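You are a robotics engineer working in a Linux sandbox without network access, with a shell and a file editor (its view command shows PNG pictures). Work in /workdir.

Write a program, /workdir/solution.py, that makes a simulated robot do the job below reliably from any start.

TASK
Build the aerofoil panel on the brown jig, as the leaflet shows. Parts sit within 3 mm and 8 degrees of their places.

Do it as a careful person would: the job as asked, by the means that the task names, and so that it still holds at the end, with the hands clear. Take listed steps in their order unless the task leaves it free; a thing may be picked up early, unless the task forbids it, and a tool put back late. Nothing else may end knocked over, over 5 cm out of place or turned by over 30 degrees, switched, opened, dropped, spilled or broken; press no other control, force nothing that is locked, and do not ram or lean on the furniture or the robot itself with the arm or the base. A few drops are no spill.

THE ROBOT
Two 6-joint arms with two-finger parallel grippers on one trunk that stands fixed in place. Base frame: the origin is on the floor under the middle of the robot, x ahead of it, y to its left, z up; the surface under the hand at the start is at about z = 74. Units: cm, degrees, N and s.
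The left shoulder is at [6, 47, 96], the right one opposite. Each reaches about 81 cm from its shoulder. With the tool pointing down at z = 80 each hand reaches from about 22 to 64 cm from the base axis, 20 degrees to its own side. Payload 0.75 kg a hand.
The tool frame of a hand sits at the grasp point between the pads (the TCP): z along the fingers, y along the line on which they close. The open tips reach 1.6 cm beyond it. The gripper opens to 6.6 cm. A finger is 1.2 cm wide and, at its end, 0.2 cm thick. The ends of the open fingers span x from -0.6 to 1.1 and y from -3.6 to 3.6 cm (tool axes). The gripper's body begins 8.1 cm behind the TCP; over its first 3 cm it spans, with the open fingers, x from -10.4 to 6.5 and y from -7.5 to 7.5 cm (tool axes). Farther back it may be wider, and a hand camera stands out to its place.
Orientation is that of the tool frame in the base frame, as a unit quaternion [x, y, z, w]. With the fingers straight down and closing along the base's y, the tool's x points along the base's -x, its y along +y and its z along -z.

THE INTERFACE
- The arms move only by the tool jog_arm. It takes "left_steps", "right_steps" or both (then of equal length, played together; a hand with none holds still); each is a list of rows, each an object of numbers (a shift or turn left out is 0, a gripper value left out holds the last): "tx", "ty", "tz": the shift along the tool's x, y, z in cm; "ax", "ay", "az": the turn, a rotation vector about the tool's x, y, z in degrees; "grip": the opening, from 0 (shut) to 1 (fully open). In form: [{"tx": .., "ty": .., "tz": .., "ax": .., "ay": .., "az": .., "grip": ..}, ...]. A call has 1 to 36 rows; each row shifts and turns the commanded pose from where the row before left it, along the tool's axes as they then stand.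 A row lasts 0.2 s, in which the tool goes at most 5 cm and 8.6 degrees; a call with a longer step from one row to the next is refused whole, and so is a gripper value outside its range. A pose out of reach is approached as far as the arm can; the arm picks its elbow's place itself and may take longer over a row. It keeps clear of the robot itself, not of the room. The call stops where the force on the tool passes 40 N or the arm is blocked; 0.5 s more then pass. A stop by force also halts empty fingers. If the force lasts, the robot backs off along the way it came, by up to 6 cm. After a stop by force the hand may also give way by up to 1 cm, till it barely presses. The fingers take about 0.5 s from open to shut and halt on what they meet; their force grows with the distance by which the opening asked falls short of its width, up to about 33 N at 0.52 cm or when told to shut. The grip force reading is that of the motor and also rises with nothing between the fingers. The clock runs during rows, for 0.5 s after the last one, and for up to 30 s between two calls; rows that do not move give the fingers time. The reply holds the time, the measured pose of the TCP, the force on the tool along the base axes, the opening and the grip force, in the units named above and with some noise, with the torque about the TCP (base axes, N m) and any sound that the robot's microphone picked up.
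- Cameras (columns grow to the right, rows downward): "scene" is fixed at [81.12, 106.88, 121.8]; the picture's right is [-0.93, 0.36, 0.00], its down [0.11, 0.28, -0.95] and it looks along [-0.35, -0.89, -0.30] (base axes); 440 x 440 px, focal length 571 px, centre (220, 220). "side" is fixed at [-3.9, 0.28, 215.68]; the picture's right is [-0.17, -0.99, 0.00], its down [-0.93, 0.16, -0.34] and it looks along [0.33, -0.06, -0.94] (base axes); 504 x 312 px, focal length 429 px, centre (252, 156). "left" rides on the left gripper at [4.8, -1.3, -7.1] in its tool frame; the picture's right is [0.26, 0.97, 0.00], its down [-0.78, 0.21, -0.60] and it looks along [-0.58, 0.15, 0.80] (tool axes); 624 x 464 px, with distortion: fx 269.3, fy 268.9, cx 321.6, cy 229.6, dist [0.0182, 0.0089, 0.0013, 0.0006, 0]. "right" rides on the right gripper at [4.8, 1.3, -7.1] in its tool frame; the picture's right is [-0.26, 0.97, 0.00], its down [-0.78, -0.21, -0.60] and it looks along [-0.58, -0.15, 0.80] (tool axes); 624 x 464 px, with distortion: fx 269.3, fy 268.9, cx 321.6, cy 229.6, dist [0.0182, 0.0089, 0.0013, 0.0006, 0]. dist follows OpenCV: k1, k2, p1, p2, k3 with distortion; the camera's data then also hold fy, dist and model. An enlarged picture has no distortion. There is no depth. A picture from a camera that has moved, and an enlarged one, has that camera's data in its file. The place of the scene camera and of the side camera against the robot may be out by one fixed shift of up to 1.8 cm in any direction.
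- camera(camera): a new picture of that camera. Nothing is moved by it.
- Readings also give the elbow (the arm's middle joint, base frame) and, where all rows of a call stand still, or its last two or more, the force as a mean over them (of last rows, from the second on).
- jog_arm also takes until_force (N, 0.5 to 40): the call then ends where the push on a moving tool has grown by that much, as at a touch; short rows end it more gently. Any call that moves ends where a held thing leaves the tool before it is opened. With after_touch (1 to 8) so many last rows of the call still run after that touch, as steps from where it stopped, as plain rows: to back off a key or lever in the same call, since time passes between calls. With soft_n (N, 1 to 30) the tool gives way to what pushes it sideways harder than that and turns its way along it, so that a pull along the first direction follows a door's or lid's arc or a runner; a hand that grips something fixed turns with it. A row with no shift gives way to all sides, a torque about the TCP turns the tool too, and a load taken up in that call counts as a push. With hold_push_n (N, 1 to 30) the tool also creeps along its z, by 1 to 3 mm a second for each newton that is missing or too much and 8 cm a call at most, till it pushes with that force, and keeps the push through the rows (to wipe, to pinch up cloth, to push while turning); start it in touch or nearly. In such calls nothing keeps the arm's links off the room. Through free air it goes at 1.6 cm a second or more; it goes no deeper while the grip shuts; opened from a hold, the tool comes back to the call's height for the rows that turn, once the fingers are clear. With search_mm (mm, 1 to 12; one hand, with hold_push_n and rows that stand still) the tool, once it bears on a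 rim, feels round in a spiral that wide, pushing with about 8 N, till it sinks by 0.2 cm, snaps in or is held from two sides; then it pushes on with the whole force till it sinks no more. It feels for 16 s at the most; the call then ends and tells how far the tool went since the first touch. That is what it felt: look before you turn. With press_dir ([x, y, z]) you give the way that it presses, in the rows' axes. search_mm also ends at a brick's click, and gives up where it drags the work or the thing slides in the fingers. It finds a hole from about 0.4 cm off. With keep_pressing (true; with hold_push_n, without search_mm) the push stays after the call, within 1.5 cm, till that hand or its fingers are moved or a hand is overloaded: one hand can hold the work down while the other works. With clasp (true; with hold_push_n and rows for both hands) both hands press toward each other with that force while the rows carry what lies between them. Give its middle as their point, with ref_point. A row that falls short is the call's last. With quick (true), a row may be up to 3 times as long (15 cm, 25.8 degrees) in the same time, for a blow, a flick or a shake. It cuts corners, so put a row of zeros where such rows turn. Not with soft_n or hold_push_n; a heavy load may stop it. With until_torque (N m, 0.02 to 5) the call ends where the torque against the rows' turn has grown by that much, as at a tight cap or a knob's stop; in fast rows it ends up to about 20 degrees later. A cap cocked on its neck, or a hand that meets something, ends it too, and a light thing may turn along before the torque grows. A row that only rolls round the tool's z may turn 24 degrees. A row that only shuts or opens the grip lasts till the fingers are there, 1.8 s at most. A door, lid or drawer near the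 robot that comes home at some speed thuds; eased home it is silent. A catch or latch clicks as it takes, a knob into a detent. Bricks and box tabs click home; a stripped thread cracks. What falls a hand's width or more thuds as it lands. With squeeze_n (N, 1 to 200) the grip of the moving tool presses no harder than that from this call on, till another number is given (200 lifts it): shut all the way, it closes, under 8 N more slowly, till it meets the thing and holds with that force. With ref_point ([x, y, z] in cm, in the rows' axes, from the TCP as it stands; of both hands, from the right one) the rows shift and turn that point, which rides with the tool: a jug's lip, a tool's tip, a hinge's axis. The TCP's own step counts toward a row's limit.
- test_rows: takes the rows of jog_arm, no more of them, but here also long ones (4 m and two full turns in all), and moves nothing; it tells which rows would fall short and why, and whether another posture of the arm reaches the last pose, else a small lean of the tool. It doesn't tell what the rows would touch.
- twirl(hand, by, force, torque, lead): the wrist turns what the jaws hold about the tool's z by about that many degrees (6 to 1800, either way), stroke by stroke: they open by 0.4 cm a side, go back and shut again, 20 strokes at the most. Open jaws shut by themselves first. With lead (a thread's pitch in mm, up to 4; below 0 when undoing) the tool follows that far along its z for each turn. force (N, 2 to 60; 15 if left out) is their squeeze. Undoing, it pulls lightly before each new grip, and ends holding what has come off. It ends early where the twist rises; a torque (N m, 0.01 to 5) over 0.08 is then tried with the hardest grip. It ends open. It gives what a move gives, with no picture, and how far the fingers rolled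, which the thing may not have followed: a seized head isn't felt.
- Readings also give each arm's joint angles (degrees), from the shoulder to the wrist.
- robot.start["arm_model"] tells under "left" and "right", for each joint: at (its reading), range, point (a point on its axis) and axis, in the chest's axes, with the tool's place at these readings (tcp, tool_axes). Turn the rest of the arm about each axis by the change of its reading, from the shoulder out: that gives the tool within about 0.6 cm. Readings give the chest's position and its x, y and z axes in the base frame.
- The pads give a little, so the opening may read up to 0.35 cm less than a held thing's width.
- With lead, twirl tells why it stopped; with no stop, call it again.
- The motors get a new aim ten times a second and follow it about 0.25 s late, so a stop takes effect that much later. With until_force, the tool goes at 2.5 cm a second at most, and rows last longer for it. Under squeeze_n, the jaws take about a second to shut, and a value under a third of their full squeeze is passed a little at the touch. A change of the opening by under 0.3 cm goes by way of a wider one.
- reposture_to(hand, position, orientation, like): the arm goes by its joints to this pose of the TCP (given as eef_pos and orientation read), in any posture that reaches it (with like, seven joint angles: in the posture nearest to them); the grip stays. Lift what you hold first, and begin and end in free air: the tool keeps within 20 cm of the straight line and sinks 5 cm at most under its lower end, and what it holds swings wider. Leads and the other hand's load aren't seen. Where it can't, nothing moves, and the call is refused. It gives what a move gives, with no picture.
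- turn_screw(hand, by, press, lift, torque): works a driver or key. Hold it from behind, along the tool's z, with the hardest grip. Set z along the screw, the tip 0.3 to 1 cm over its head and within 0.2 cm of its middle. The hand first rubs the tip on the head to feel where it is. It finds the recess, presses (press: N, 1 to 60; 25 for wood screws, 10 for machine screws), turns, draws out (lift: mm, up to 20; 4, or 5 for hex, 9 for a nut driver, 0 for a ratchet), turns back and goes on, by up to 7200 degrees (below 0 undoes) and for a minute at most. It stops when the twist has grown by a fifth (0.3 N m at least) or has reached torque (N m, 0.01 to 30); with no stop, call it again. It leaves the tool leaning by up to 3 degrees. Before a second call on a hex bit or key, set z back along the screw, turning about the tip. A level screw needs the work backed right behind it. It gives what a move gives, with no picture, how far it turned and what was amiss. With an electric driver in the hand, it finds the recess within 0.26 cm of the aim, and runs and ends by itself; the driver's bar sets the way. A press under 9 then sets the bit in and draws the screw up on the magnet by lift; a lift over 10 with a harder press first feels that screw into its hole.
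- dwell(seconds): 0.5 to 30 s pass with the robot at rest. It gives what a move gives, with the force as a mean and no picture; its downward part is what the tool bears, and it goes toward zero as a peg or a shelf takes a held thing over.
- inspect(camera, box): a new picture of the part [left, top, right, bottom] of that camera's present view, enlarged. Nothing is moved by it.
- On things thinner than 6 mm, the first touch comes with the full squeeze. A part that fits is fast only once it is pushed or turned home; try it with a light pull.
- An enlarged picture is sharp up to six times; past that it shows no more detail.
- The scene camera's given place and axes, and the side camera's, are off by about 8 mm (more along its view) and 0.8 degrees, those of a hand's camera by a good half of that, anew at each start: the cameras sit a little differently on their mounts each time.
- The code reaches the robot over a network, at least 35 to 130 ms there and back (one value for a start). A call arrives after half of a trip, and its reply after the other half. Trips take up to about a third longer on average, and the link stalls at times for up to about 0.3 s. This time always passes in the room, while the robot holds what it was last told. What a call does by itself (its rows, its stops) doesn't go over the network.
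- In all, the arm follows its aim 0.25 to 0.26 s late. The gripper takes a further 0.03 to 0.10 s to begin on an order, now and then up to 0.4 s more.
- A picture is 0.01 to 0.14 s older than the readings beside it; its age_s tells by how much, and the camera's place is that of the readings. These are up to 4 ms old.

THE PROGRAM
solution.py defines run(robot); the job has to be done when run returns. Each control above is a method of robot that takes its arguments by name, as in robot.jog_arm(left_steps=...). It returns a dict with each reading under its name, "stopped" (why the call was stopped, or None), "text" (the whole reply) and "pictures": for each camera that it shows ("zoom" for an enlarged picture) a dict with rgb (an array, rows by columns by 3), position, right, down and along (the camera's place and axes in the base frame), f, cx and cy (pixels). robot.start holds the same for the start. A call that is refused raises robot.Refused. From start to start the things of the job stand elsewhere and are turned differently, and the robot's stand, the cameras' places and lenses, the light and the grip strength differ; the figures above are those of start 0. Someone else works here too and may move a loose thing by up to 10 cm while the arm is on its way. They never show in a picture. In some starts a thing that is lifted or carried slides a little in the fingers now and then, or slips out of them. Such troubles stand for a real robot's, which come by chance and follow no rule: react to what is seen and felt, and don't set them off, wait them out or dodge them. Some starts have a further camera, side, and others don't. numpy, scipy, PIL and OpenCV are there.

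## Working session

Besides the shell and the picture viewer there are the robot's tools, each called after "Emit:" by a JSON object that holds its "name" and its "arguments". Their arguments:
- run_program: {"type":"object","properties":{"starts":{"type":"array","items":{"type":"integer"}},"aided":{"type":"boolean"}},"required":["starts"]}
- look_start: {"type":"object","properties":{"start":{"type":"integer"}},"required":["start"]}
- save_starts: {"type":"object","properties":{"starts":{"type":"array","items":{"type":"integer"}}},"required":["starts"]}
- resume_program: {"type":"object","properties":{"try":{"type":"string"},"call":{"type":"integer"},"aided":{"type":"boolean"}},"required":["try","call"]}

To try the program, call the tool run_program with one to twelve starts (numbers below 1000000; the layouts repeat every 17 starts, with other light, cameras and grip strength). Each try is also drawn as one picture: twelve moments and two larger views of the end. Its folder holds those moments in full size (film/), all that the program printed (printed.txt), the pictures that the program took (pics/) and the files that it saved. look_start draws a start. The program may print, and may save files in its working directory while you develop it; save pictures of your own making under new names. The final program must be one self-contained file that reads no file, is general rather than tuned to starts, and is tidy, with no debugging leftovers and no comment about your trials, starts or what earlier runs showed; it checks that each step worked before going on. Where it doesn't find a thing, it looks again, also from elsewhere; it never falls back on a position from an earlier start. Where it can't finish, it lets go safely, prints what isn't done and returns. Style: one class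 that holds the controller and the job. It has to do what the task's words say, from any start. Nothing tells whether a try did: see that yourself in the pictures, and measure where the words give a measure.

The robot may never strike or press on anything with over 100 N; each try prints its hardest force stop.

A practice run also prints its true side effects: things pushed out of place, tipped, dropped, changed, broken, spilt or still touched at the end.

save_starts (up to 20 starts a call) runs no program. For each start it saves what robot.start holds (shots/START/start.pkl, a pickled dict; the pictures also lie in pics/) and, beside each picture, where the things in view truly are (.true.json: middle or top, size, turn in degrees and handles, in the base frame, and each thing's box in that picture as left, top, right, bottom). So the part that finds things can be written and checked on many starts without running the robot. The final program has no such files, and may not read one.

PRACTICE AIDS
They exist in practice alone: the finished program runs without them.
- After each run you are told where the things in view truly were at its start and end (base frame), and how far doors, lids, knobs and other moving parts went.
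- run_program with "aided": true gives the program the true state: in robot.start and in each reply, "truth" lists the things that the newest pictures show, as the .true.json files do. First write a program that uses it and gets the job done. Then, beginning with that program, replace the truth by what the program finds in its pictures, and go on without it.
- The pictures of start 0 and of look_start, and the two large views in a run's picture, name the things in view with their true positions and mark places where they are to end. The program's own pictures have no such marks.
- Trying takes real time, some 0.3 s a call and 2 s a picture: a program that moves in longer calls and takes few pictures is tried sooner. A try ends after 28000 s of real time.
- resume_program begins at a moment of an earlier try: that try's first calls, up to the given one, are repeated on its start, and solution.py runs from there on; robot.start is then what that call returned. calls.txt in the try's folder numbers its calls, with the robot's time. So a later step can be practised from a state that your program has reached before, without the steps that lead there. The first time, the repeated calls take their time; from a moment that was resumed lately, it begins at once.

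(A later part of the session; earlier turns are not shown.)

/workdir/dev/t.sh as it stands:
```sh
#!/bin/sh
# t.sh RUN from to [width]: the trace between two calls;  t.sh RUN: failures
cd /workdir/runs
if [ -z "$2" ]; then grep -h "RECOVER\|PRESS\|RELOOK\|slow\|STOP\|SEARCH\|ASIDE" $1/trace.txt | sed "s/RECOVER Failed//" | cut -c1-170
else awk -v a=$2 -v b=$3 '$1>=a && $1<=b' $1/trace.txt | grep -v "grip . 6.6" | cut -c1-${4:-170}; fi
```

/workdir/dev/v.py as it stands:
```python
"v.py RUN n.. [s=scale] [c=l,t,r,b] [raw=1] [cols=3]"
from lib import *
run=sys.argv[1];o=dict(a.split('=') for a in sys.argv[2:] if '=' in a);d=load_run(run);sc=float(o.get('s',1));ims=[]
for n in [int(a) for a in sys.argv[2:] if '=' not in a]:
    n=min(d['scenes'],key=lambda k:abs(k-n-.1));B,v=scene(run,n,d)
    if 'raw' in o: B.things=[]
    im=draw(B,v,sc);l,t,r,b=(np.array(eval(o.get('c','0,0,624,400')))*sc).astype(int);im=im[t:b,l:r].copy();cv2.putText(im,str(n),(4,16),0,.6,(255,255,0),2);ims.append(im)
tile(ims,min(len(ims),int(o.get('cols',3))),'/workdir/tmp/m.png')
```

Emit:
{"name": "run_program", "arguments": {"starts": [2,6,11,100,101,102,103,104,105,106,107,108]}}

```text
start 2: the program ran to its end; ended at 1241 s after 857 calls; force stops 0; side effects: none; picture: runs/031_start2/film.png
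truly, at the start (base frame, cm): plywood rib middle [58.0, 34.1, 76.3], turned -90.0 degrees; plywood rib middle [58.0, 31.5, 76.3], turned -90.0 degrees; end rib middle [58.0, 28.9, 76.3], turned -90.0 degrees; plywood rib middle [58.0, 26.3, 76.3], turned -90.0 degrees; plywood rib middle [58.0, 23.7, 76.3], turned -90.0 degrees; plywood rib middle [58.0, 21.1, 76.3], turned -90.0 degrees; end rib middle [58.0, 18.5, 76.3], turned -90.0 degrees; plywood rib middle [58.0, 15.9, 76.3], turned -90.0 degrees; spruce spar middle [39.1, -8.0, 75.6], turned -90.0 degrees; spruce spar middle [47.1, -8.5, 74.4], turned -91.0 degrees; carbon tube middle [42.2, -8.0, 75.6], turned -90.0 degrees; foam nose block middle [40.7, -38.4, 75.3], turned 92.0 degrees; foam nose block middle [64.8, -36.8, 75.3], turned 75.0 degrees; foam nose block middle [46.2, -45.0, 75.3], turned -103.0 degrees; foam nose block middle [68.5, -46.1, 75.3], turned -94.0 degrees; foam nose block middle [54.4, -42.7, 75.3], turned 21.0 degrees
truly, at the end (base frame, cm): plywood rib middle [59.5, -19.5, 76.5], turned -90.0 degrees; plywood rib middle [59.5, -14.9, 76.5], turned -90.0 degrees; end rib middle [59.5, -24.2, 76.5], turned -90.0 degrees; plywood rib middle [59.5, -10.3, 76.5], turned -90.0 degrees; plywood rib middle [59.5, -5.7, 76.5], turned -90.0 degrees; plywood rib middle [59.5, 3.5, 76.5], turned -90.0 degrees; end rib middle [59.5, 8.2, 76.5], turned -90.0 degrees; plywood rib middle [59.5, -1.1, 76.5], turned -90.0 degrees; spruce spar middle [56.0, -7.9, 76.2], turned -90.0 degrees; spruce spar middle [56.1, -7.9, 78.0], turned -90.0 degrees; carbon tube middle [62.2, -8.0, 77.1], turned -90.0 degrees; foam nose block middle [53.3, -12.7, 77.1], turned -90.0 degrees; foam nose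 block middle [53.1, 1.3, 77.1], turned -90.0 degrees; foam nose block middle [53.3, 5.8, 77.1], turned -90.0 degrees; foam nose block middle [53.1, -3.3, 77.1], turned -90.0 degrees; foam nose block middle [53.2, -21.8, 77.1], turned -90.0 degrees
jig [58.8 -7.5]  s:60 5:53!! P L 16:35! L cpu 130 The panel is built.

start 6: the program ran to its end; ended at 1277 s after 881 calls; force stops 0; side effects: none; picture: runs/031_start6/film.png
truly, at the start (base frame, cm): plywood rib middle [48.0, 34.1, 76.3], turned -90.0 degrees; plywood rib middle [48.0, 31.5, 76.3], turned -90.0 degrees; end rib middle [48.0, 28.9, 76.3], turned -90.0 degrees; plywood rib middle [48.0, 26.3, 76.3], turned -90.0 degrees; plywood rib middle [48.0, 23.7, 76.3], turned -90.0 degrees; plywood rib middle [48.0, 21.1, 76.3], turned -90.0 degrees; end rib middle [48.0, 18.5, 76.3], turned -90.0 degrees; plywood rib middle [48.0, 15.9, 76.3], turned -90.0 degrees; spruce spar middle [29.1, -8.0, 75.6], turned -90.0 degrees; spruce spar middle [37.9, -8.6, 74.4], turned -91.0 degrees; carbon tube middle [32.2, -8.0, 75.6], turned -90.0 degrees; foam nose block middle [33.8, -30.3, 75.3], turned 108.0 degrees; foam nose block middle [48.2, -34.0, 75.3], turned 1.0 degrees; foam nose block middle [40.7, -33.4, 75.3], turned 91.0 degrees; foam nose block middle [41.9, -40.3, 75.3], turned 7.0 degrees; foam nose block middle [58.6, -39.2, 75.3], turned 179.0 degrees
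truly, at the end (base frame, cm): plywood rib middle [49.5, -14.9, 76.5], turned -90.0 degrees; plywood rib middle [49.5, -10.3, 76.5], turned -90.0 degrees; end rib middle [49.5, 8.2, 76.5], turned -90.0 degrees; plywood rib middle [49.5, 3.5, 76.5], turned -90.0 degrees; plywood rib middle [49.5, -1.1, 76.5], turned -90.0 degrees; plywood rib middle [49.5, -5.7, 76.5], turned -90.0 degrees; end rib middle [49.5, -24.2, 76.5], turned -90.0 degrees; plywood rib middle [49.5, -19.5, 76.5], turned -90.0 degrees; spruce spar middle [46.0, -8.0, 76.2], turned 90.0 degrees; spruce spar middle [46.0, -7.9, 78.0], turned 90.0 degrees; carbon tube middle [52.2, -7.9, 77.1], turned 90.0 degrees; foam nose block middle [43.2, 1.2, 77.1], turned -90.0 degrees; foam nose block middle [43.3, -17.3, 77.1], turned -90.0 degrees; foam nose block middle [43.3, -12.6, 77.1], turned -90.0 degrees; foam nose block middle [43.3, -3.4, 77.1], turned -90.0 degrees; foam nose block middle [43.1, -21.9, 77.1], turned -90.0 degrees
jig [49.3 -8.0]  s:58 P L 0:61 L L L L P L P L cpu 121 The panel is built.

start 11: the program ran to its end; ended at 1183 s after 823 calls; force stops 0; side effects: none; picture: runs/031_start11/film.png
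truly, at the start (base frame, cm): plywood rib middle [48.0, 34.1, 76.3], turned -90.0 degrees; plywood rib middle [48.0, 31.5, 76.3], turned -90.0 degrees; end rib middle [48.0, 28.9, 76.3], turned -90.0 degrees; plywood rib middle [48.0, 26.3, 76.3], turned -90.0 degrees; plywood rib middle [48.0, 23.7, 76.3], turned -90.0 degrees; plywood rib middle [48.0, 21.1, 76.3], turned -90.0 degrees; end rib middle [48.0, 18.5, 76.3], turned -90.0 degrees; plywood rib middle [48.0, 15.9, 76.3], turned -90.0 degrees; spruce spar middle [25.5, -11.4, 74.4], turned -90.0 degrees; spruce spar middle [35.1, -8.0, 75.6], turned -90.0 degrees; carbon tube middle [32.2, -8.0, 75.6], turned -90.0 degrees; foam nose block middle [38.6, -53.1, 75.3], turned 3.0 degrees; foam nose block middle [69.1, -39.3, 75.3], turned 17.0 degrees; foam nose block middle [50.4, -52.1, 75.3], turned -120.0 degrees; foam nose block middle [44.1, -33.8, 75.3], turned 31.0 degrees; foam nose block middle [52.7, -35.0, 75.3], turned -104.0 degrees
truly, at the end (base frame, cm): plywood rib middle [49.5, -19.5, 76.5], turned -90.0 degrees; plywood rib middle [49.5, -14.9, 76.5], turned -90.0 degrees; end rib middle [49.5, 8.2, 76.5], turned -90.0 degrees; plywood rib middle [49.5, -10.3, 76.5], turned -90.0 degrees; plywood rib middle [49.5, 3.5, 76.5], turned -90.0 degrees; plywood rib middle [49.5, -1.1, 76.5], turned -90.0 degrees; end rib middle [49.5, -24.2, 76.5], turned -90.0 degrees; plywood rib middle [49.5, -5.7, 76.5], turned -90.0 degrees; spruce spar middle [46.1, -7.9, 78.0], turned -90.0 degrees; spruce spar middle [46.0, -8.0, 76.2], turned 90.0 degrees; carbon tube middle [52.2, -7.8, 77.1], turned 90.0 degrees; foam nose block middle [43.3, 1.3, 77.1], turned -90.0 degrees; foam nose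 block middle [43.3, 5.9, 77.1], turned -90.0 degrees; foam nose block middle [43.3, -21.8, 77.1], turned -90.0 degrees; foam nose block middle [43.3, -12.7, 77.1], turned -90.0 degrees; foam nose block middle [43.3, -17.2, 77.1], turned -90.0 degrees
jig [49.4 -7.4]  s:58 P L P L P L 13:46! 17:41!! cpu 118 The panel is built.

start 100: the program ran to its end; ended at 1387 s after 923 calls; force stops 0; side effects: none; picture: runs/031_start100/film.png
truly, at the start (base frame, cm): plywood rib middle [58.0, 34.1, 76.3], turned -90.0 degrees; plywood rib middle [58.0, 31.5, 76.3], turned -90.0 degrees; end rib middle [58.0, 28.9, 76.3], turned -90.0 degrees; plywood rib middle [58.0, 26.3, 76.3], turned -90.0 degrees; plywood rib middle [58.0, 23.7, 76.3], turned -90.0 degrees; plywood rib middle [58.0, 21.1, 76.3], turned -90.0 degrees; end rib middle [58.0, 18.5, 76.3], turned -90.0 degrees; plywood rib middle [58.0, 15.9, 76.3], turned -90.0 degrees; spruce spar middle [39.1, -8.0, 75.6], turned -90.0 degrees; spruce spar middle [45.1, -8.0, 75.6], turned -90.0 degrees; carbon tube middle [42.2, -8.0, 75.6], turned -90.0 degrees; foam nose block middle [49.1, -43.2, 75.3], turned 100.0 degrees; foam nose block middle [70.0, -31.6, 75.3], turned 56.0 degrees; foam nose block middle [71.2, -50.7, 75.3], turned -61.0 degrees; foam nose block middle [53.0, -34.1, 75.3], turned -147.0 degrees; foam nose block middle [40.2, -34.8, 75.3], turned 8.0 degrees
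truly, at the end (base frame, cm): plywood rib middle [59.5, -19.5, 76.5], turned -90.0 degrees; plywood rib middle [59.5, -14.9, 76.5], turned -90.0 degrees; end rib middle [59.5, -24.2, 76.5], turned -90.0 degrees; plywood rib middle [59.5, -10.3, 76.5], turned -90.0 degrees; plywood rib middle [59.5, -5.7, 76.5], turned -90.0 degrees; plywood rib middle [59.5, 3.5, 76.5], turned -90.0 degrees; end rib middle [59.5, 8.2, 76.5], turned -90.0 degrees; plywood rib middle [59.5, -1.1, 76.5], turned -90.0 degrees; spruce spar middle [56.0, -8.0, 76.2], turned -90.0 degrees; spruce spar middle [56.1, -8.0, 78.0], turned -90.0 degrees; carbon tube middle [62.2, -8.0, 77.1], turned -90.0 degrees; foam nose block middle [53.2, -21.7, 77.1], turned -90.0 degrees; foam nose block middle [53.2, 5.9, 77.1], turned -90.0 degrees; foam nose block middle [53.1, -3.3, 77.1], turned -90.0 degrees; foam nose block middle [53.2, -12.5, 77.1], turned -90.0 degrees; foam nose block middle [53.3, -17.1, 77.1], turned -90.0 degrees
jig [59.6 -7.9]  s:60 P L P L PS L 14:80 P L L cpu 129 The panel is built.

start 101: the program ran to its end; ended at 1159 s after 829 calls; force stops 0; side effects: none; picture: runs/031_start101/film.png
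truly, at the start (base frame, cm): plywood rib middle [48.0, 29.1, 76.3], turned -90.0 degrees; plywood rib middle [48.0, 26.5, 76.3], turned -90.0 degrees; end rib middle [48.0, 23.9, 76.3], turned -90.0 degrees; plywood rib middle [48.0, 21.3, 76.3], turned -90.0 degrees; plywood rib middle [48.0, 18.7, 76.3], turned -90.0 degrees; plywood rib middle [48.0, 16.1, 76.3], turned -90.0 degrees; end rib middle [48.0, 13.5, 76.3], turned -90.0 degrees; plywood rib middle [48.0, 10.9, 76.3], turned -90.0 degrees; spruce spar middle [26.9, -12.5, 74.4], turned -91.0 degrees; spruce spar middle [35.1, -13.0, 75.6], turned -90.0 degrees; carbon tube middle [32.2, -13.0, 75.6], turned -90.0 degrees; foam nose block middle [57.6, -52.2, 75.3], turned -102.0 degrees; foam nose block middle [37.1, -42.0, 75.3], turned 103.0 degrees; foam nose block middle [28.5, -46.0, 75.3], turned -74.0 degrees; foam nose block middle [62.5, -43.1, 75.3], turned -137.0 degrees; foam nose block middle [53.4, -62.4, 75.3], turned -35.0 degrees
truly, at the end (base frame, cm): plywood rib middle [49.5, -15.3, 76.5], turned -90.0 degrees; plywood rib middle [49.5, -10.7, 76.5], turned -90.0 degrees; end rib middle [49.5, 3.2, 76.5], turned -90.0 degrees; plywood rib middle [49.5, -1.5, 76.5], turned -90.0 degrees; plywood rib middle [49.5, -6.1, 76.5], turned -90.0 degrees; plywood rib middle [49.5, -19.9, 76.5], turned -90.0 degrees; end rib middle [49.5, -29.2, 76.5], turned -90.0 degrees; plywood rib middle [49.5, -24.5, 76.5], turned -90.0 degrees; spruce spar middle [46.1, -12.9, 78.0], turned -90.0 degrees; spruce spar middle [46.0, -13.0, 76.2], turned -90.0 degrees; carbon tube middle [52.2, -13.0, 77.1], turned -90.0 degrees; foam nose block middle [43.3, -17.6, 77.1], turned -90.0 degrees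; foam nose block middle [43.2, -22.1, 77.1], turned -90.0 degrees; foam nose block middle [43.1, -3.7, 77.1], turned -90.0 degrees; foam nose block middle [43.2, -26.8, 77.1], turned -90.0 degrees; foam nose block middle [43.2, 0.9, 77.1], turned -90.0 degrees
jig [49.6 -12.5]  s:58 cpu 117 The panel is built.

start 102: the program ran to its end; ended at 1344 s after 887 calls; force stops 0; side effects: none; picture: runs/031_start102/film.png
truly, at the start (base frame, cm): plywood rib middle [48.0, 34.1, 76.3], turned -90.0 degrees; plywood rib middle [48.0, 31.5, 76.3], turned -90.0 degrees; end rib middle [48.0, 28.9, 76.3], turned -90.0 degrees; plywood rib middle [48.0, 26.3, 76.3], turned -90.0 degrees; plywood rib middle [48.0, 23.7, 76.3], turned -90.0 degrees; plywood rib middle [48.0, 21.1, 76.3], turned -90.0 degrees; end rib middle [48.0, 18.5, 76.3], turned -90.0 degrees; plywood rib middle [48.0, 15.9, 76.3], turned -90.0 degrees; spruce spar middle [26.0, -8.5, 74.4], turned -88.0 degrees; spruce spar middle [35.1, -8.0, 75.6], turned -90.0 degrees; carbon tube middle [32.2, -8.0, 75.6], turned -90.0 degrees; foam nose block middle [58.3, -56.4, 75.3], turned -106.0 degrees; foam nose block middle [71.0, -41.4, 75.3], turned 154.0 degrees; foam nose block middle [33.4, -57.6, 75.3], turned 123.0 degrees; foam nose block middle [57.2, -36.3, 75.3], turned 99.0 degrees; foam nose block middle [42.7, -57.1, 75.3], turned 92.0 degrees
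truly, at the end (base frame, cm): plywood rib middle [49.5, -14.9, 76.5], turned -90.0 degrees; plywood rib middle [49.5, -10.3, 76.5], turned -90.0 degrees; end rib middle [49.5, 8.2, 76.5], turned -90.0 degrees; plywood rib middle [49.5, 3.5, 76.5], turned -90.0 degrees; plywood rib middle [49.5, -1.1, 76.5], turned -90.0 degrees; plywood rib middle [49.5, -5.7, 76.5], turned -90.0 degrees; end rib middle [49.5, -24.2, 76.5], turned -90.0 degrees; plywood rib middle [49.5, -19.5, 76.5], turned -90.0 degrees; spruce spar middle [46.0, -8.0, 76.2], turned 90.0 degrees; spruce spar middle [46.1, -7.9, 78.0], turned -90.0 degrees; carbon tube middle [52.2, -8.0, 77.1], turned 90.0 degrees; foam nose block middle [43.2, 5.8, 77.1], turned -90.0 degrees; foam nose block middle [43.1, 1.3, 77.1], turned -90.0 degrees; foam nose block middle [43.2, -3.3, 77.1], turned -90.0 degrees; foam nose block middle [43.2, -17.2, 77.1], turned -90.0 degrees; foam nose block middle [43.2, -12.7, 77.1], turned -90.0 degrees
jig [49.8 -7.9]  s:58 PS L PS L 13:45!! L L L cpu 128 The panel is built.

start 103: the program ran to its end; ended at 1172 s after 846 calls; force stops 0; side effects: none; picture: runs/031_start103/film.png
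truly, at the start (base frame, cm): plywood rib middle [48.0, 34.1, 76.3], turned -90.0 degrees; plywood rib middle [48.0, 31.5, 76.3], turned -90.0 degrees; end rib middle [48.0, 28.9, 76.3], turned -90.0 degrees; plywood rib middle [48.0, 26.3, 76.3], turned -90.0 degrees; plywood rib middle [48.0, 23.7, 76.3], turned -90.0 degrees; plywood rib middle [48.0, 21.1, 76.3], turned -90.0 degrees; end rib middle [48.0, 18.5, 76.3], turned -90.0 degrees; plywood rib middle [48.0, 15.9, 76.3], turned -90.0 degrees; spruce spar middle [26.6, -11.5, 74.4], turned -90.0 degrees; spruce spar middle [37.1, -3.7, 75.1], turned -93.0 degrees; carbon tube middle [32.2, -8.0, 75.6], turned -90.0 degrees; foam nose block middle [59.4, -41.7, 75.3], turned 14.0 degrees; foam nose block middle [51.4, -33.9, 75.3], turned 23.0 degrees; foam nose block middle [50.3, -50.4, 75.3], turned -97.0 degrees; foam nose block middle [33.4, -30.3, 75.3], turned 157.0 degrees; foam nose block middle [49.2, -43.1, 75.3], turned -142.0 degrees
truly, at the end (base frame, cm): plywood rib middle [49.5, -14.9, 76.5], turned -90.0 degrees; plywood rib middle [49.5, -10.3, 76.5], turned -90.0 degrees; end rib middle [49.5, 8.2, 76.5], turned -90.0 degrees; plywood rib middle [49.5, 3.5, 76.5], turned -90.0 degrees; plywood rib middle [49.5, -1.1, 76.5], turned -90.0 degrees; plywood rib middle [49.5, -5.7, 76.5], turned -90.0 degrees; end rib middle [49.5, -24.2, 76.5], turned -90.0 degrees; plywood rib middle [49.5, -19.5, 76.5], turned -90.0 degrees; spruce spar middle [46.1, -8.0, 78.0], turned -90.0 degrees; spruce spar middle [46.0, -8.0, 76.2], turned -90.0 degrees; carbon tube middle [52.2, -8.1, 77.1], turned 90.0 degrees; foam nose block middle [43.2, -21.7, 77.1], turned -90.0 degrees; foam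 nose block middle [43.3, -12.6, 77.1], turned -90.0 degrees; foam nose block middle [43.2, 5.9, 77.1], turned -90.0 degrees; foam nose block middle [43.3, -3.3, 77.1], turned -90.0 degrees; foam nose block middle [43.3, -17.1, 77.1], turned -90.0 degrees
jig [48.9 -8.0]  s:58 P L L P L P L 19:64 cpu 120 The panel is built.

start 104: the program ran to its end; ended at 989 s after 644 calls; force stops 0; side effects: none; picture: runs/031_start104/film.png
truly, at the start (base frame, cm): plywood rib middle [58.0, 34.1, 76.3], turned -90.0 degrees; plywood rib middle [58.0, 31.5, 76.3], turned -90.0 degrees; end rib middle [58.0, 28.9, 76.3], turned -90.0 degrees; plywood rib middle [58.0, 26.3, 76.3], turned -90.0 degrees; plywood rib middle [58.0, 23.7, 76.3], turned -90.0 degrees; plywood rib middle [58.0, 21.1, 76.3], turned -90.0 degrees; end rib middle [58.0, 18.5, 76.3], turned -90.0 degrees; plywood rib middle [58.0, 15.9, 76.3], turned -90.0 degrees; spruce spar middle [39.1, -8.0, 75.6], turned -90.0 degrees; spruce spar middle [47.1, -8.5, 74.4], turned -91.0 degrees; carbon tube middle [42.2, -8.0, 75.6], turned -90.0 degrees; foam nose block middle [40.7, -38.4, 75.3], turned 92.0 degrees; foam nose block middle [64.8, -36.8, 75.3], turned 75.0 degrees; foam nose block middle [46.2, -45.0, 75.3], turned -103.0 degrees; foam nose block middle [68.5, -46.1, 75.3], turned -94.0 degrees; foam nose block middle [54.4, -42.7, 75.3], turned 21.0 degrees
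truly, at the end (base frame, cm): plywood rib middle [59.5, -19.5, 76.5], turned -90.0 degrees; plywood rib middle [59.5, -14.9, 76.5], turned -90.0 degrees; end rib middle [59.5, -24.2, 76.5], turned -90.0 degrees; plywood rib middle [59.5, -10.3, 76.5], turned -90.0 degrees; plywood rib middle [59.5, -5.7, 76.5], turned -90.0 degrees; plywood rib middle [59.5, -1.1, 76.5], turned -90.0 degrees; end rib middle [59.5, 8.2, 76.5], turned -90.0 degrees; plywood rib middle [59.5, 3.5, 76.5], turned -90.0 degrees; spruce spar middle [56.0, -8.0, 76.2], turned -90.0 degrees; spruce spar middle [47.1, -8.5, 74.4], turned -91.0 degrees; carbon tube middle [42.2, -8.0, 75.6], turned -90.0 degrees; foam nose block middle [53.3, -12.6, 77.1], turned -90.0 degrees; foam nose block middle [53.4, 1.1, 77.1], turned -90.0 degrees; foam nose block middle [45.4, -40.7, 75.3], turned 10.0 degrees; foam nose block middle [53.2, -3.5, 77.1], turned -90.0 degrees; foam nose block middle [53.3, -21.9, 77.1], turned -90.0 degrees
jig [58.8 -7.5]  s:60 P L 0:62 P L 13:65 14:25!!!!!!!!!!!!! cpu 86 Not done: foam block (part 15), tray (part 16), servo (part 17), spruc

start 105: the program ran to its end; ended at 1340 s after 875 calls; force stops 0; side effects: none; picture: runs/031_start105/film.png
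truly, at the start (base frame, cm): plywood rib middle [53.0, 34.1, 76.3], turned -90.0 degrees; plywood rib middle [53.0, 31.5, 76.3], turned -90.0 degrees; end rib middle [53.0, 28.9, 76.3], turned -90.0 degrees; plywood rib middle [53.0, 26.3, 76.3], turned -90.0 degrees; plywood rib middle [53.0, 23.7, 76.3], turned -90.0 degrees; plywood rib middle [53.0, 21.1, 76.3], turned -90.0 degrees; end rib middle [53.0, 18.5, 76.3], turned -90.0 degrees; plywood rib middle [53.0, 15.9, 76.3], turned -90.0 degrees; spruce spar middle [34.1, -8.0, 75.6], turned -90.0 degrees; spruce spar middle [40.1, -8.0, 75.6], turned -90.0 degrees; carbon tube middle [37.2, -8.0, 75.6], turned -90.0 degrees; foam nose block middle [37.8, -54.3, 75.3], turned -110.0 degrees; foam nose block middle [65.3, -48.1, 75.3], turned 8.0 degrees; foam nose block middle [71.2, -41.3, 75.3], turned 74.0 degrees; foam nose block middle [38.9, -32.4, 75.3], turned -36.0 degrees; foam nose block middle [50.8, -31.0, 75.3], turned 15.0 degrees
truly, at the end (base frame, cm): plywood rib middle [54.5, -14.9, 76.5], turned -90.0 degrees; plywood rib middle [54.5, -10.3, 76.5], turned -90.0 degrees; end rib middle [54.5, 8.2, 76.5], turned -90.0 degrees; plywood rib middle [54.5, 3.5, 76.5], turned -90.0 degrees; plywood rib middle [54.5, -5.7, 76.5], turned -90.0 degrees; plywood rib middle [54.5, -1.1, 76.5], turned -90.0 degrees; end rib middle [54.5, -24.2, 76.5], turned -90.0 degrees; plywood rib middle [54.5, -19.5, 76.5], turned -90.0 degrees; spruce spar middle [51.0, -8.0, 76.2], turned 90.0 degrees; spruce spar middle [51.1, -7.8, 78.0], turned 90.0 degrees; carbon tube middle [57.3, -8.0, 77.1], turned 90.0 degrees; foam nose block middle [48.3, -3.3, 77.1], turned -90.0 degrees; foam nose block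 middle [48.2, 5.8, 77.1], turned -90.0 degrees; foam nose block middle [48.2, 1.2, 77.1], turned -90.0 degrees; foam nose block middle [48.3, -12.7, 77.1], turned -90.0 degrees; foam nose block middle [48.3, -17.2, 77.1], turned -90.0 degrees
jig [54.5 -7.9]  s:58 PS L 12:40!! P L L cpu 127 The panel is built.

start 106: the program ran to its end; ended at 1365 s after 910 calls; force stops 0; side effects: none; picture: runs/031_start106/film.png
truly, at the start (base frame, cm): plywood rib middle [48.0, 29.1, 76.3], turned -90.0 degrees; plywood rib middle [48.0, 26.5, 76.3], turned -90.0 degrees; end rib middle [48.0, 23.9, 76.3], turned -90.0 degrees; plywood rib middle [48.0, 21.3, 76.3], turned -90.0 degrees; plywood rib middle [48.0, 18.7, 76.3], turned -90.0 degrees; plywood rib middle [48.0, 16.1, 76.3], turned -90.0 degrees; end rib middle [48.0, 13.5, 76.3], turned -90.0 degrees; plywood rib middle [48.0, 10.9, 76.3], turned -90.0 degrees; spruce spar middle [26.6, -12.8, 74.4], turned -90.0 degrees; spruce spar middle [35.1, -13.0, 75.6], turned -90.0 degrees; carbon tube middle [32.2, -13.0, 75.6], turned -90.0 degrees; foam nose block middle [38.3, -37.6, 75.3], turned -64.0 degrees; foam nose block middle [47.6, -39.5, 75.3], turned -142.0 degrees; foam nose block middle [53.9, -49.3, 75.3], turned -145.0 degrees; foam nose block middle [61.5, -35.7, 75.3], turned 69.0 degrees; foam nose block middle [67.4, -49.1, 75.3], turned -56.0 degrees
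truly, at the end (base frame, cm): plywood rib middle [49.5, -10.7, 76.5], turned -90.0 degrees; plywood rib middle [49.5, -15.3, 76.5], turned -90.0 degrees; end rib middle [49.5, 3.2, 76.5], turned -90.0 degrees; plywood rib middle [49.5, -1.5, 76.5], turned -90.0 degrees; plywood rib middle [49.5, -19.9, 76.5], turned -90.0 degrees; plywood rib middle [49.5, -6.1, 76.5], turned -90.0 degrees; end rib middle [49.5, -29.2, 76.5], turned -90.0 degrees; plywood rib middle [49.5, -24.5, 76.5], turned -90.0 degrees; spruce spar middle [46.0, -12.9, 78.0], turned -90.0 degrees; spruce spar middle [46.0, -12.9, 76.2], turned -90.0 degrees; carbon tube middle [52.1, -13.0, 77.1], turned -90.0 degrees; foam nose block middle [43.3, 0.9, 77.1], turned -90.0 degrees; foam nose block middle [43.3, -17.7, 77.1], turned -90.0 degrees; foam nose block middle [43.1, -22.3, 77.1], turned -90.0 degrees; foam nose block middle [43.4, -8.3, 77.1], turned -90.0 degrees; foam nose block middle [43.3, -3.7, 77.1], turned -90.0 degrees
jig [49.5 -12.9]  s:58 P L P L P L 15:75!!! 17:62 L L L PS L cpu 125 The panel is built.

start 107: the program ran to its end; ended at 1263 s after 880 calls; force stops 0; side effects: none; picture: runs/031_start107/film.png
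truly, at the start (base frame, cm): plywood rib middle [48.0, 34.1, 76.3], turned -90.0 degrees; plywood rib middle [48.0, 31.5, 76.3], turned -90.0 degrees; end rib middle [48.0, 28.9, 76.3], turned -90.0 degrees; plywood rib middle [48.0, 26.3, 76.3], turned -90.0 degrees; plywood rib middle [48.0, 23.7, 76.3], turned -90.0 degrees; plywood rib middle [48.0, 21.1, 76.3], turned -90.0 degrees; end rib middle [48.0, 18.5, 76.3], turned -90.0 degrees; plywood rib middle [48.0, 15.9, 76.3], turned -90.0 degrees; spruce spar middle [28.4, -8.0, 75.6], turned -94.0 degrees; spruce spar middle [37.6, -7.8, 74.4], turned -89.0 degrees; carbon tube middle [32.2, -8.0, 75.6], turned -90.0 degrees; foam nose block middle [45.7, -55.2, 75.3], turned 90.0 degrees; foam nose block middle [68.0, -40.4, 75.3], turned -135.0 degrees; foam nose block middle [61.7, -52.9, 75.3], turned 105.0 degrees; foam nose block middle [57.1, -41.9, 75.3], turned 7.0 degrees; foam nose block middle [34.3, -57.7, 75.3], turned -83.0 degrees
truly, at the end (base frame, cm): plywood rib middle [49.5, -14.9, 76.5], turned -90.0 degrees; plywood rib middle [49.5, -10.3, 76.5], turned -90.0 degrees; end rib middle [49.5, 8.2, 76.5], turned -90.0 degrees; plywood rib middle [49.5, 3.5, 76.5], turned -90.0 degrees; plywood rib middle [49.5, -1.1, 76.5], turned -90.0 degrees; plywood rib middle [49.5, -5.7, 76.5], turned -90.0 degrees; end rib middle [49.5, -24.2, 76.5], turned -90.0 degrees; plywood rib middle [49.5, -19.5, 76.5], turned -90.0 degrees; spruce spar middle [46.0, -8.0, 76.2], turned 90.0 degrees; spruce spar middle [46.1, -8.0, 78.0], turned 90.0 degrees; carbon tube middle [52.2, -8.0, 77.1], turned 90.0 degrees; foam nose block middle [43.2, -3.3, 77.1], turned -90.0 degrees; foam nose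 block middle [43.2, 1.3, 77.1], turned -90.0 degrees; foam nose block middle [43.3, -12.7, 77.1], turned -90.0 degrees; foam nose block middle [43.2, -21.9, 77.1], turned -90.0 degrees; foam nose block middle [43.1, 5.8, 77.1], turned -90.0 degrees
jig [49.3 -7.9]  s:60 P L 18:97!!!! 19:44!! L cpu 136 The panel is built.

start 108: the program ran to its end; ended at 1363 s after 904 calls; force stops 0; side effects: none; picture: runs/031_start108/film.png
truly, at the start (base frame, cm): plywood rib middle [48.0, 34.1, 76.3], turned -90.0 degrees; plywood rib middle [48.0, 31.5, 76.3], turned -90.0 degrees; end rib middle [48.0, 28.9, 76.3], turned -90.0 degrees; plywood rib middle [48.0, 26.3, 76.3], turned -90.0 degrees; plywood rib middle [48.0, 23.7, 76.3], turned -90.0 degrees; plywood rib middle [48.0, 21.1, 76.3], turned -90.0 degrees; end rib middle [48.0, 18.5, 76.3], turned -90.0 degrees; plywood rib middle [48.0, 15.9, 76.3], turned -90.0 degrees; spruce spar middle [29.1, -8.0, 75.6], turned -90.0 degrees; spruce spar middle [37.9, -8.6, 74.4], turned -91.0 degrees; carbon tube middle [32.2, -8.0, 75.6], turned -90.0 degrees; foam nose block middle [33.8, -30.3, 75.3], turned 108.0 degrees; foam nose block middle [48.2, -34.0, 75.3], turned 1.0 degrees; foam nose block middle [40.7, -33.4, 75.3], turned 91.0 degrees; foam nose block middle [41.9, -40.3, 75.3], turned 7.0 degrees; foam nose block middle [58.6, -39.2, 75.3], turned 179.0 degrees
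truly, at the end (base frame, cm): plywood rib middle [49.5, -14.9, 76.5], turned -90.0 degrees; plywood rib middle [49.5, -10.3, 76.5], turned -90.0 degrees; end rib middle [49.5, 8.2, 76.5], turned -90.0 degrees; plywood rib middle [49.5, 3.5, 76.5], turned -90.0 degrees; plywood rib middle [49.5, -1.1, 76.5], turned -90.0 degrees; plywood rib middle [49.5, -5.7, 76.5], turned -90.0 degrees; end rib middle [49.5, -24.2, 76.5], turned -90.0 degrees; plywood rib middle [49.5, -19.5, 76.5], turned -90.0 degrees; spruce spar middle [46.0, -7.9, 76.2], turned 90.0 degrees; spruce spar middle [46.1, -8.1, 78.0], turned 90.0 degrees; carbon tube middle [52.2, -8.1, 77.1], turned 90.0 degrees; foam nose block middle [43.3, 1.3, 77.1], turned -90.0 degrees; foam nose block middle [43.3, -17.2, 77.1], turned -90.0 degrees; foam nose block middle [43.2, -3.3, 77.1], turned -90.0 degrees; foam nose block middle [43.3, -12.6, 77.1], turned -90.0 degrees; foam nose block middle [43.2, -21.8, 77.1], turned -90.0 degrees
jig [49.4 -8.0]  s:58 P L 15:50!! P L P L 19:69 L L PS L cpu 123 The panel is built.
```

```bash
cd /workdir; python dev/fin.py 031; for s in 104 2 11 102 105 106 107 108; do echo "## $s"; grep -a "RECOVER" runs/031_start$s/trace.txt | cut -c1-150 | uniq -c -f1 | head -8; done
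```

```text
## 104
      1  621  RECOVER Failed('a foam block is not where it was')
     12  643  RECOVER Failed('there is no room for the right hand at a pose')
## 2
      2  295  RECOVER Failed('the right arm has no free way')
      1  701  RECOVER Failed('the fingers did not close on a part')
## 11
      1  539  RECOVER Failed('there is no room for the right hand at a pose')
      2  697  RECOVER Failed('there is no way to bring a spruce spar to its place')
## 102
      1  584  RECOVER Failed('the fingers did not close on a part')
      1  587  RECOVER Failed('a foam block is not where it was')
## 105
      2  524  RECOVER Failed('a foam block is not where it was')
## 106
      1  647  RECOVER Failed('the fingers did not close on a part')
      2  649  RECOVER Failed('a tray is not where it was')
## 107
      4  729  RECOVER Failed('a carbon tube is not where it was')
      1  833  RECOVER Failed('the fingers did not close on a part')
      1  835  RECOVER Failed('a pitot block is not where it was')
## 108
      1  646  RECOVER Failed('the fingers did not close on a part')
      1  648  RECOVER Failed('a tray is not where it was')
```

View /workdir/tmp/m.png

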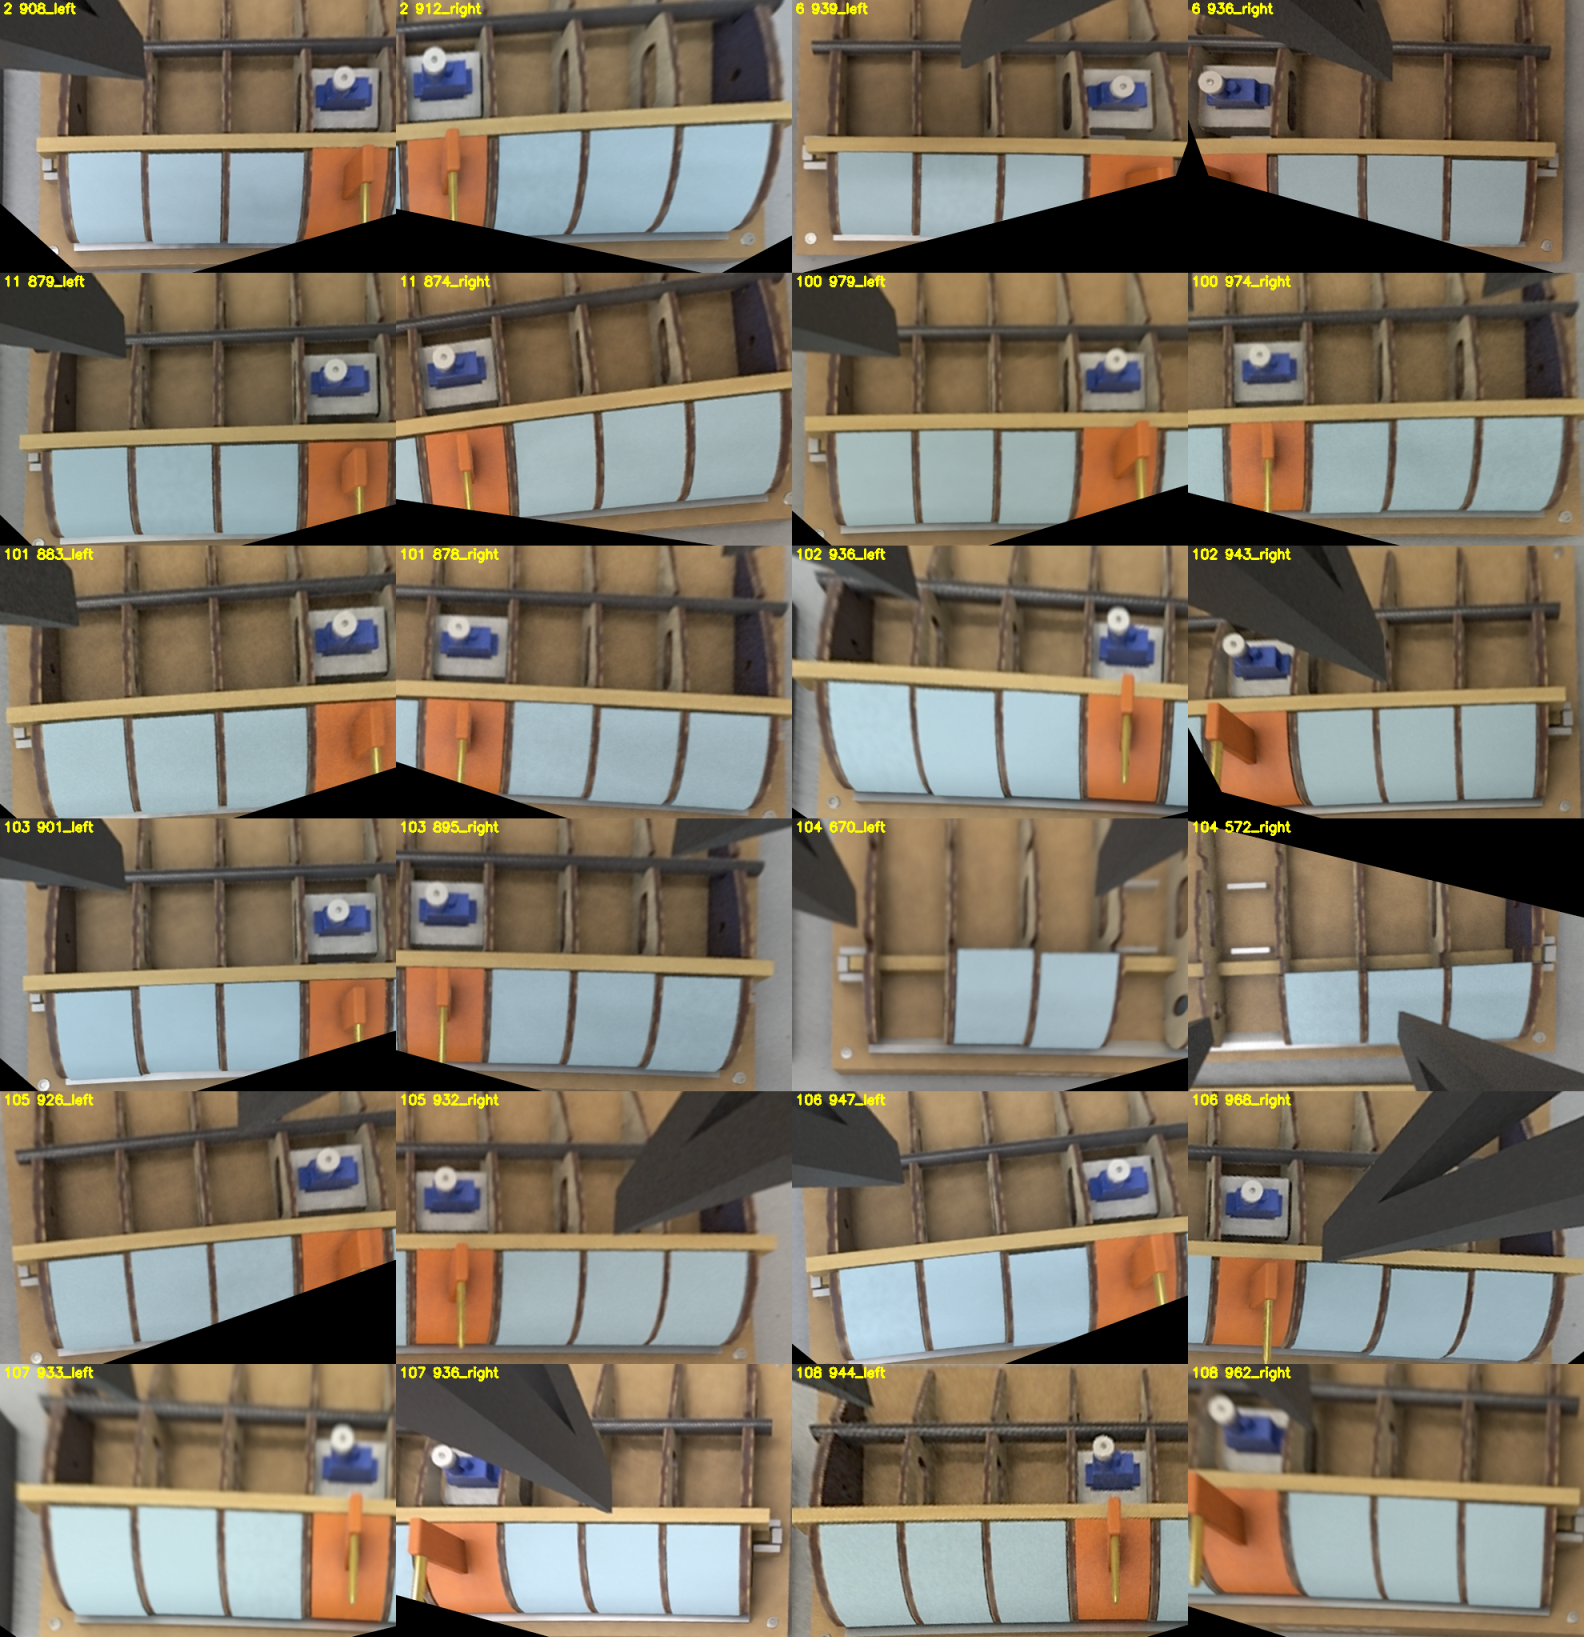

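```bash
cd /workdir; dev/t.sh 031_start104 612 644 200 | grep -v "steady\|grip" | head -50; echo; dev/t.sh 031_start11 530 560 200 | grep -v "steady\|grip" | head -20
```

```text
 616   RELOOK foam block
 618   misfit [.19 .10]
 618   track l ok [1.00 .97] [.04 -.01 .16][-.4 .2 -.2] @ [-5.96 9.19 .16][-.4 .2 -.2]
 618   misfit [.05 .17]
 618  === 14 foam block 13.8
 618  PICK right tip[1.1 .0 2.0] z[-.7 .0 -.7] cam[-.7 .0 .7]
 621   again 2.04 [.00 .00 .00 .00 .00 .00]
 621  RECOVER Failed('a foam block is not where it was')
 621  SEARCH foam block 1
 623  note foam block 2.06 [-9.57 -33.06 -1.73][.0 -.1 -19.6] True
 623  PICK right tip[1.1 .0 1.8] z[.3 .0 -1.0] cam[1.0 .0 .3]
 625   again 2.16 [-.03 .05 -.02 -.02 .05 -.08]
 633   track r ok [.86 .78] [-.20 .00 .02][-.2 -.2 -.2] @ [-9.39 -32.91 3.56][.7 -.6 -19.3]
 633  PUT_DOWN right 
 636   track r ok [.80 .71] [-.19 .01 .01][-.3 -.1 -.2] @ [-14.29 -32.82 2.16][.2 -.3 100.3]
 640   lower [.20 -.05 .90 s0.1] [.16 .01 .58 s0.1] [.17 .02 .52 s0.5]
 643  PICK right tip[1.1 .0 2.0] z[.7 .0 -.7] cam[-.7 .0 -.7]
 643  RECOVER Failed('there is no room for the right hand at a pose')
 643  PICK right tip[1.1 .0 2.0] z[.7 .0 -.7] cam[-.7 .0 -.7]
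 643  RECOVER Failed('there is no room for the right hand at a pose')
 643  PICK right tip[1.1 .0 2.0] z[.7 .0 -.7] cam[-.7 .0 -.7]
 643  RECOVER Failed('there is no room for the right hand at a pose')
 643  PICK right tip[1.1 .0 2.0] z[.7 .0 -.7] cam[-.7 .0 -.7]
 643  RECOVER Failed('there is no room for the right hand at a pose')
 643  PICK right tip[1.1 .0 2.0] z[.7 .0 -.7] cam[-.7 .0 -.7]
 643  RECOVER Failed('there is no room for the right hand at a pose')
 643  PICK right tip[1.1 .0 2.0] z[.7 .0 -.7] cam[-.7 .0 -.7]
 643  RECOVER Failed('there is no room for the right hand at a pose')
 643  PICK right tip[1.1 .0 2.0] z[.7 .0 -.7] cam[-.7 .0 -.7]
 643  RECOVER Failed('there is no room for the right hand at a pose')
 643  PICK right tip[1.1 .0 2.0] z[.7 .0 -.7] cam[-.7 .0 -.7]
 643  RECOVER Failed('there is no room for the right hand at a pose')
 643  PICK right tip[1.1 .0 2.0] z[.7 .0 -.7] cam[-.7 .0 -.7]
 643  RECOVER Failed('there is no room for the right hand at a pose')
 643  PICK right tip[1.1 .0 2.0] z[.7 .0 -.7] cam[-.7 .0 -.7]
 643  RECOVER Failed('there is no room for the right hand at a pose')
 643  PICK right tip[1.1 .0 2.0] z[.7 .0 -.7] cam[-.7 .0 -.7]
 643  RECOVER Failed('there is no room for the right hand at a pose')
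 643  PICK right tip[1.1 .0 2.0] z[.7 .0 -.7] cam[-.7 .0 -.7]
 643  RECOVER Failed('there is no room for the right hand at a pose')

 533   lower [-.02 .02 1.88 s-0.0] [.02 .09 1.55 s0.0] [-.05 .01 1.02 s-0.1] [.02 .00 .66 s0.0] [-.05 -.05 -.10 s-0.3]
 534   track r ok [.91 .83] [.05 .01 .16][-.1 .2 .0] @ [-6.02 4.56 .85][.1 .1 -.0]
 534   misfit [.04 -.19]
 539   misfit [.28 .96]
 539   track r ok [.95 .81] [-.12 .03 .06][.0 .6 -.3] @ [-6.12 4.63 .06][.0 .6 -.3]
 539   misfit [.12 .08]
 539  === 13 foam block 9.2
 539  PICK right tip[1.1 .0 1.8] z[.3 .0 -1.0] cam[-1.0 .0 -.3]
 539  RECOVER Failed('there is no room for the right hand at a pose')
 539  PICK right tip[.0 .2 .7] z[.0 .5 -.9] cam[-.0 .9 .5]
 541   again 2.19 [-.04 -.03 .04 .00 .08 .10]
 547   track r ok [.99 .94] [-.01 .01 -.21][.0 -.1 -.4] @ [-10.82 -45.11 3.25][.3 .1 92.9]
 547  INSERT right 
 550   track r ok [.99 .95] [-.02 .01 -.22][-.0 -.1 -.4] @ [-5.71 9.04 4.12][-.0 -.1 -.6]
 552   track r ok [.98 .95] [-.02 .01 -.22][.0 -.2 -.4] @ [-5.89 9.02 3.51][.0 .1 -.3]
```

```bash
cd /workdir; dev/t.sh 031_start105 515 532 200 | grep -v "steady\|grip" | head -20; echo; dev/t.sh 031_start107 724 775 200 | grep -v "steady\|grip" | head -40; cd dev; python v.py 031_start104 621 s=1; cp ../tmp/m.png ../tmp/a.png;  python v.py 031_start105 524 s=1; cp ../tmp/m.png ../tmp/b.png; python v.py 031_start107 729 s=1; cp ../tmp/m.png ../tmp/c.png; cd ../tmp; python -c "
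from PIL import Image
ims=[Image.open(f) for f in ('a.png','b.png','c.png')]
W=sum(i.width for i in ims);m=Image.new('RGB',(W,max(i.height for i in ims)));x=0
for i in ims: m.paste(i,(x,0));x+=i.width
m.save('m.png');print(m.size)"
```

```text
 516   lower [.05 .09 2.03 s0.3] [-.03 -.01 1.61 s0.2] [-.08 -.08 .90 s-0.1] [.18 .06 .73 s0.2] [.01 -.08 .17 s0.0] [-.06 -.02 -.01 s0.2]
 517   track r ok [.87 .81] [.13 .00 -.13][-.1 .1 -.1] @ [-6.02 -4.61 .99][.0 .2 .0]
 517   misfit [.02 -.05]
 522   misfit [.05 1.19]
 522   track r ok [.98 .86] [-.03 .05 .09][-.5 2.7 .2] @ [-6.03 -4.55 .09][-.5 2.7 .2]
 522   misfit [.08 .18]
 522  === 12 foam block 4.6
 522  PICK right tip[1.1 .0 1.8] z[.3 .0 -1.0] cam[1.0 .0 .3]
 524   note foam block 1.82 [-11.05 -46.22 -1.84][.1 .1 -25.9] True
 524   again 2.06 [.00 .00 .00 .00 .00 .00]
 524  RECOVER Failed('a foam block is not where it was')
 525  PICK right tip[1.1 .0 1.8] z[.3 .0 -1.0] cam[1.0 .0 .3]
 527   note foam block 1.83 [-6.85 -46.09 -1.85][-.1 .0 -26.6] True
 527   again 1.82 [.00 .00 .00 .00 .00 .00]
 527  RECOVER Failed('a foam block is not where it was')
 528  PICK right tip[1.1 .0 1.8] z[.3 .0 -1.0] cam[-1.0 .0 -.3]
 530   again 2.18 [.02 .04 -.01 .09 -.02 .03]

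 726   misfit [.18 .07]
 726   track l ok [.98 .86] [.02 -.07 .04][.0 -1.5 .0] @ [-3.27 -.07 2.24][.0 -1.5 .0]
 726   misfit [.08 .05]
 726  === 18 carbon tube 0.0
 726  PICK right tip[.0 4.6 -.4] z[.0 .0 -1.0] cam[-.0 -1.0 -.0]
 729   track r FAILED [.11 .27] [-.11 -.18 -.22][-2.4 .0 .3] @ [-8.47 -19.18 -.93][-.9 -.9 89.8]
 729   again 1.55 [.00 .00 .00 .00 .00 .00]
 729  RECOVER Failed('a carbon tube is not where it was')
 729  SEARCH carbon tube 1
 737  note carbon tube 1.65 [-8.17 -19.09 -1.37][-.1 .1 -90.0] True
 737  PICK right tip[-.0 -4.6 -.4] z[.0 .0 -1.0] cam[-.0 -1.0 -.0]
 739   track r FAILED [.41 .55] [-.45 16.77 .96][2.8 -.0 .2] @ [-8.17 -19.09 -1.37][-.1 .1 -90.0]
 739   again 1.65 [.00 .00 .00 .00 .00 .00]
 739  RECOVER Failed('a carbon tube is not where it was')
 739  SEARCH carbon tube 1
 755  note carbon tube 1.52 [-7.93 -19.56 -1.72][-.4 .4 -89.4] True
 755  PICK right tip[-.0 -4.6 -.4] z[.0 .0 -1.0] cam[-.0 1.0 .0]
 757   track r FAILED [.10 .30] [-.16 .08 -.08][.8 -.0 -1.0] @ [-7.93 -19.56 -1.72][-.4 .4 -89.4]
 757   again 1.52 [.00 .00 .00 .00 .00 .00]
 757  RECOVER Failed('a carbon tube is not where it was')
 757  SEARCH carbon tube 1
 765  note carbon tube 1.70 [-7.93 -18.96 -1.61][.6 .6 89.8] True
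 765  PICK right tip[-.0 -4.6 -.4] z[.0 .0 -1.0] cam[-.0 -1.0 -.0]
 767   track r ok [.51 .55] [-.22 16.82 .34][1.0 -.0 .1] @ [8.89 -18.78 -1.50][.2 -.2 -90.1]
 767   again 1.70 [-.22 16.82 .34 .97 -.00 .05]
 767  PICK right tip[.0 4.6 -.2] z[.0 .3 -1.0] cam[-.0 1.0 .3]
 769   track r FAILED [.42 .52] [.49 -.02 -.05][.1 -.0 -.1] @ [8.89 -18.78 -1.50][.2 -.2 -90.1]
 769   again 1.70 [.00 .00 .00 .00 .00 .00]
 769  RECOVER Failed('a carbon tube is not where it was')
 769  SEARCH carbon tube 1
(1872, 400)
```

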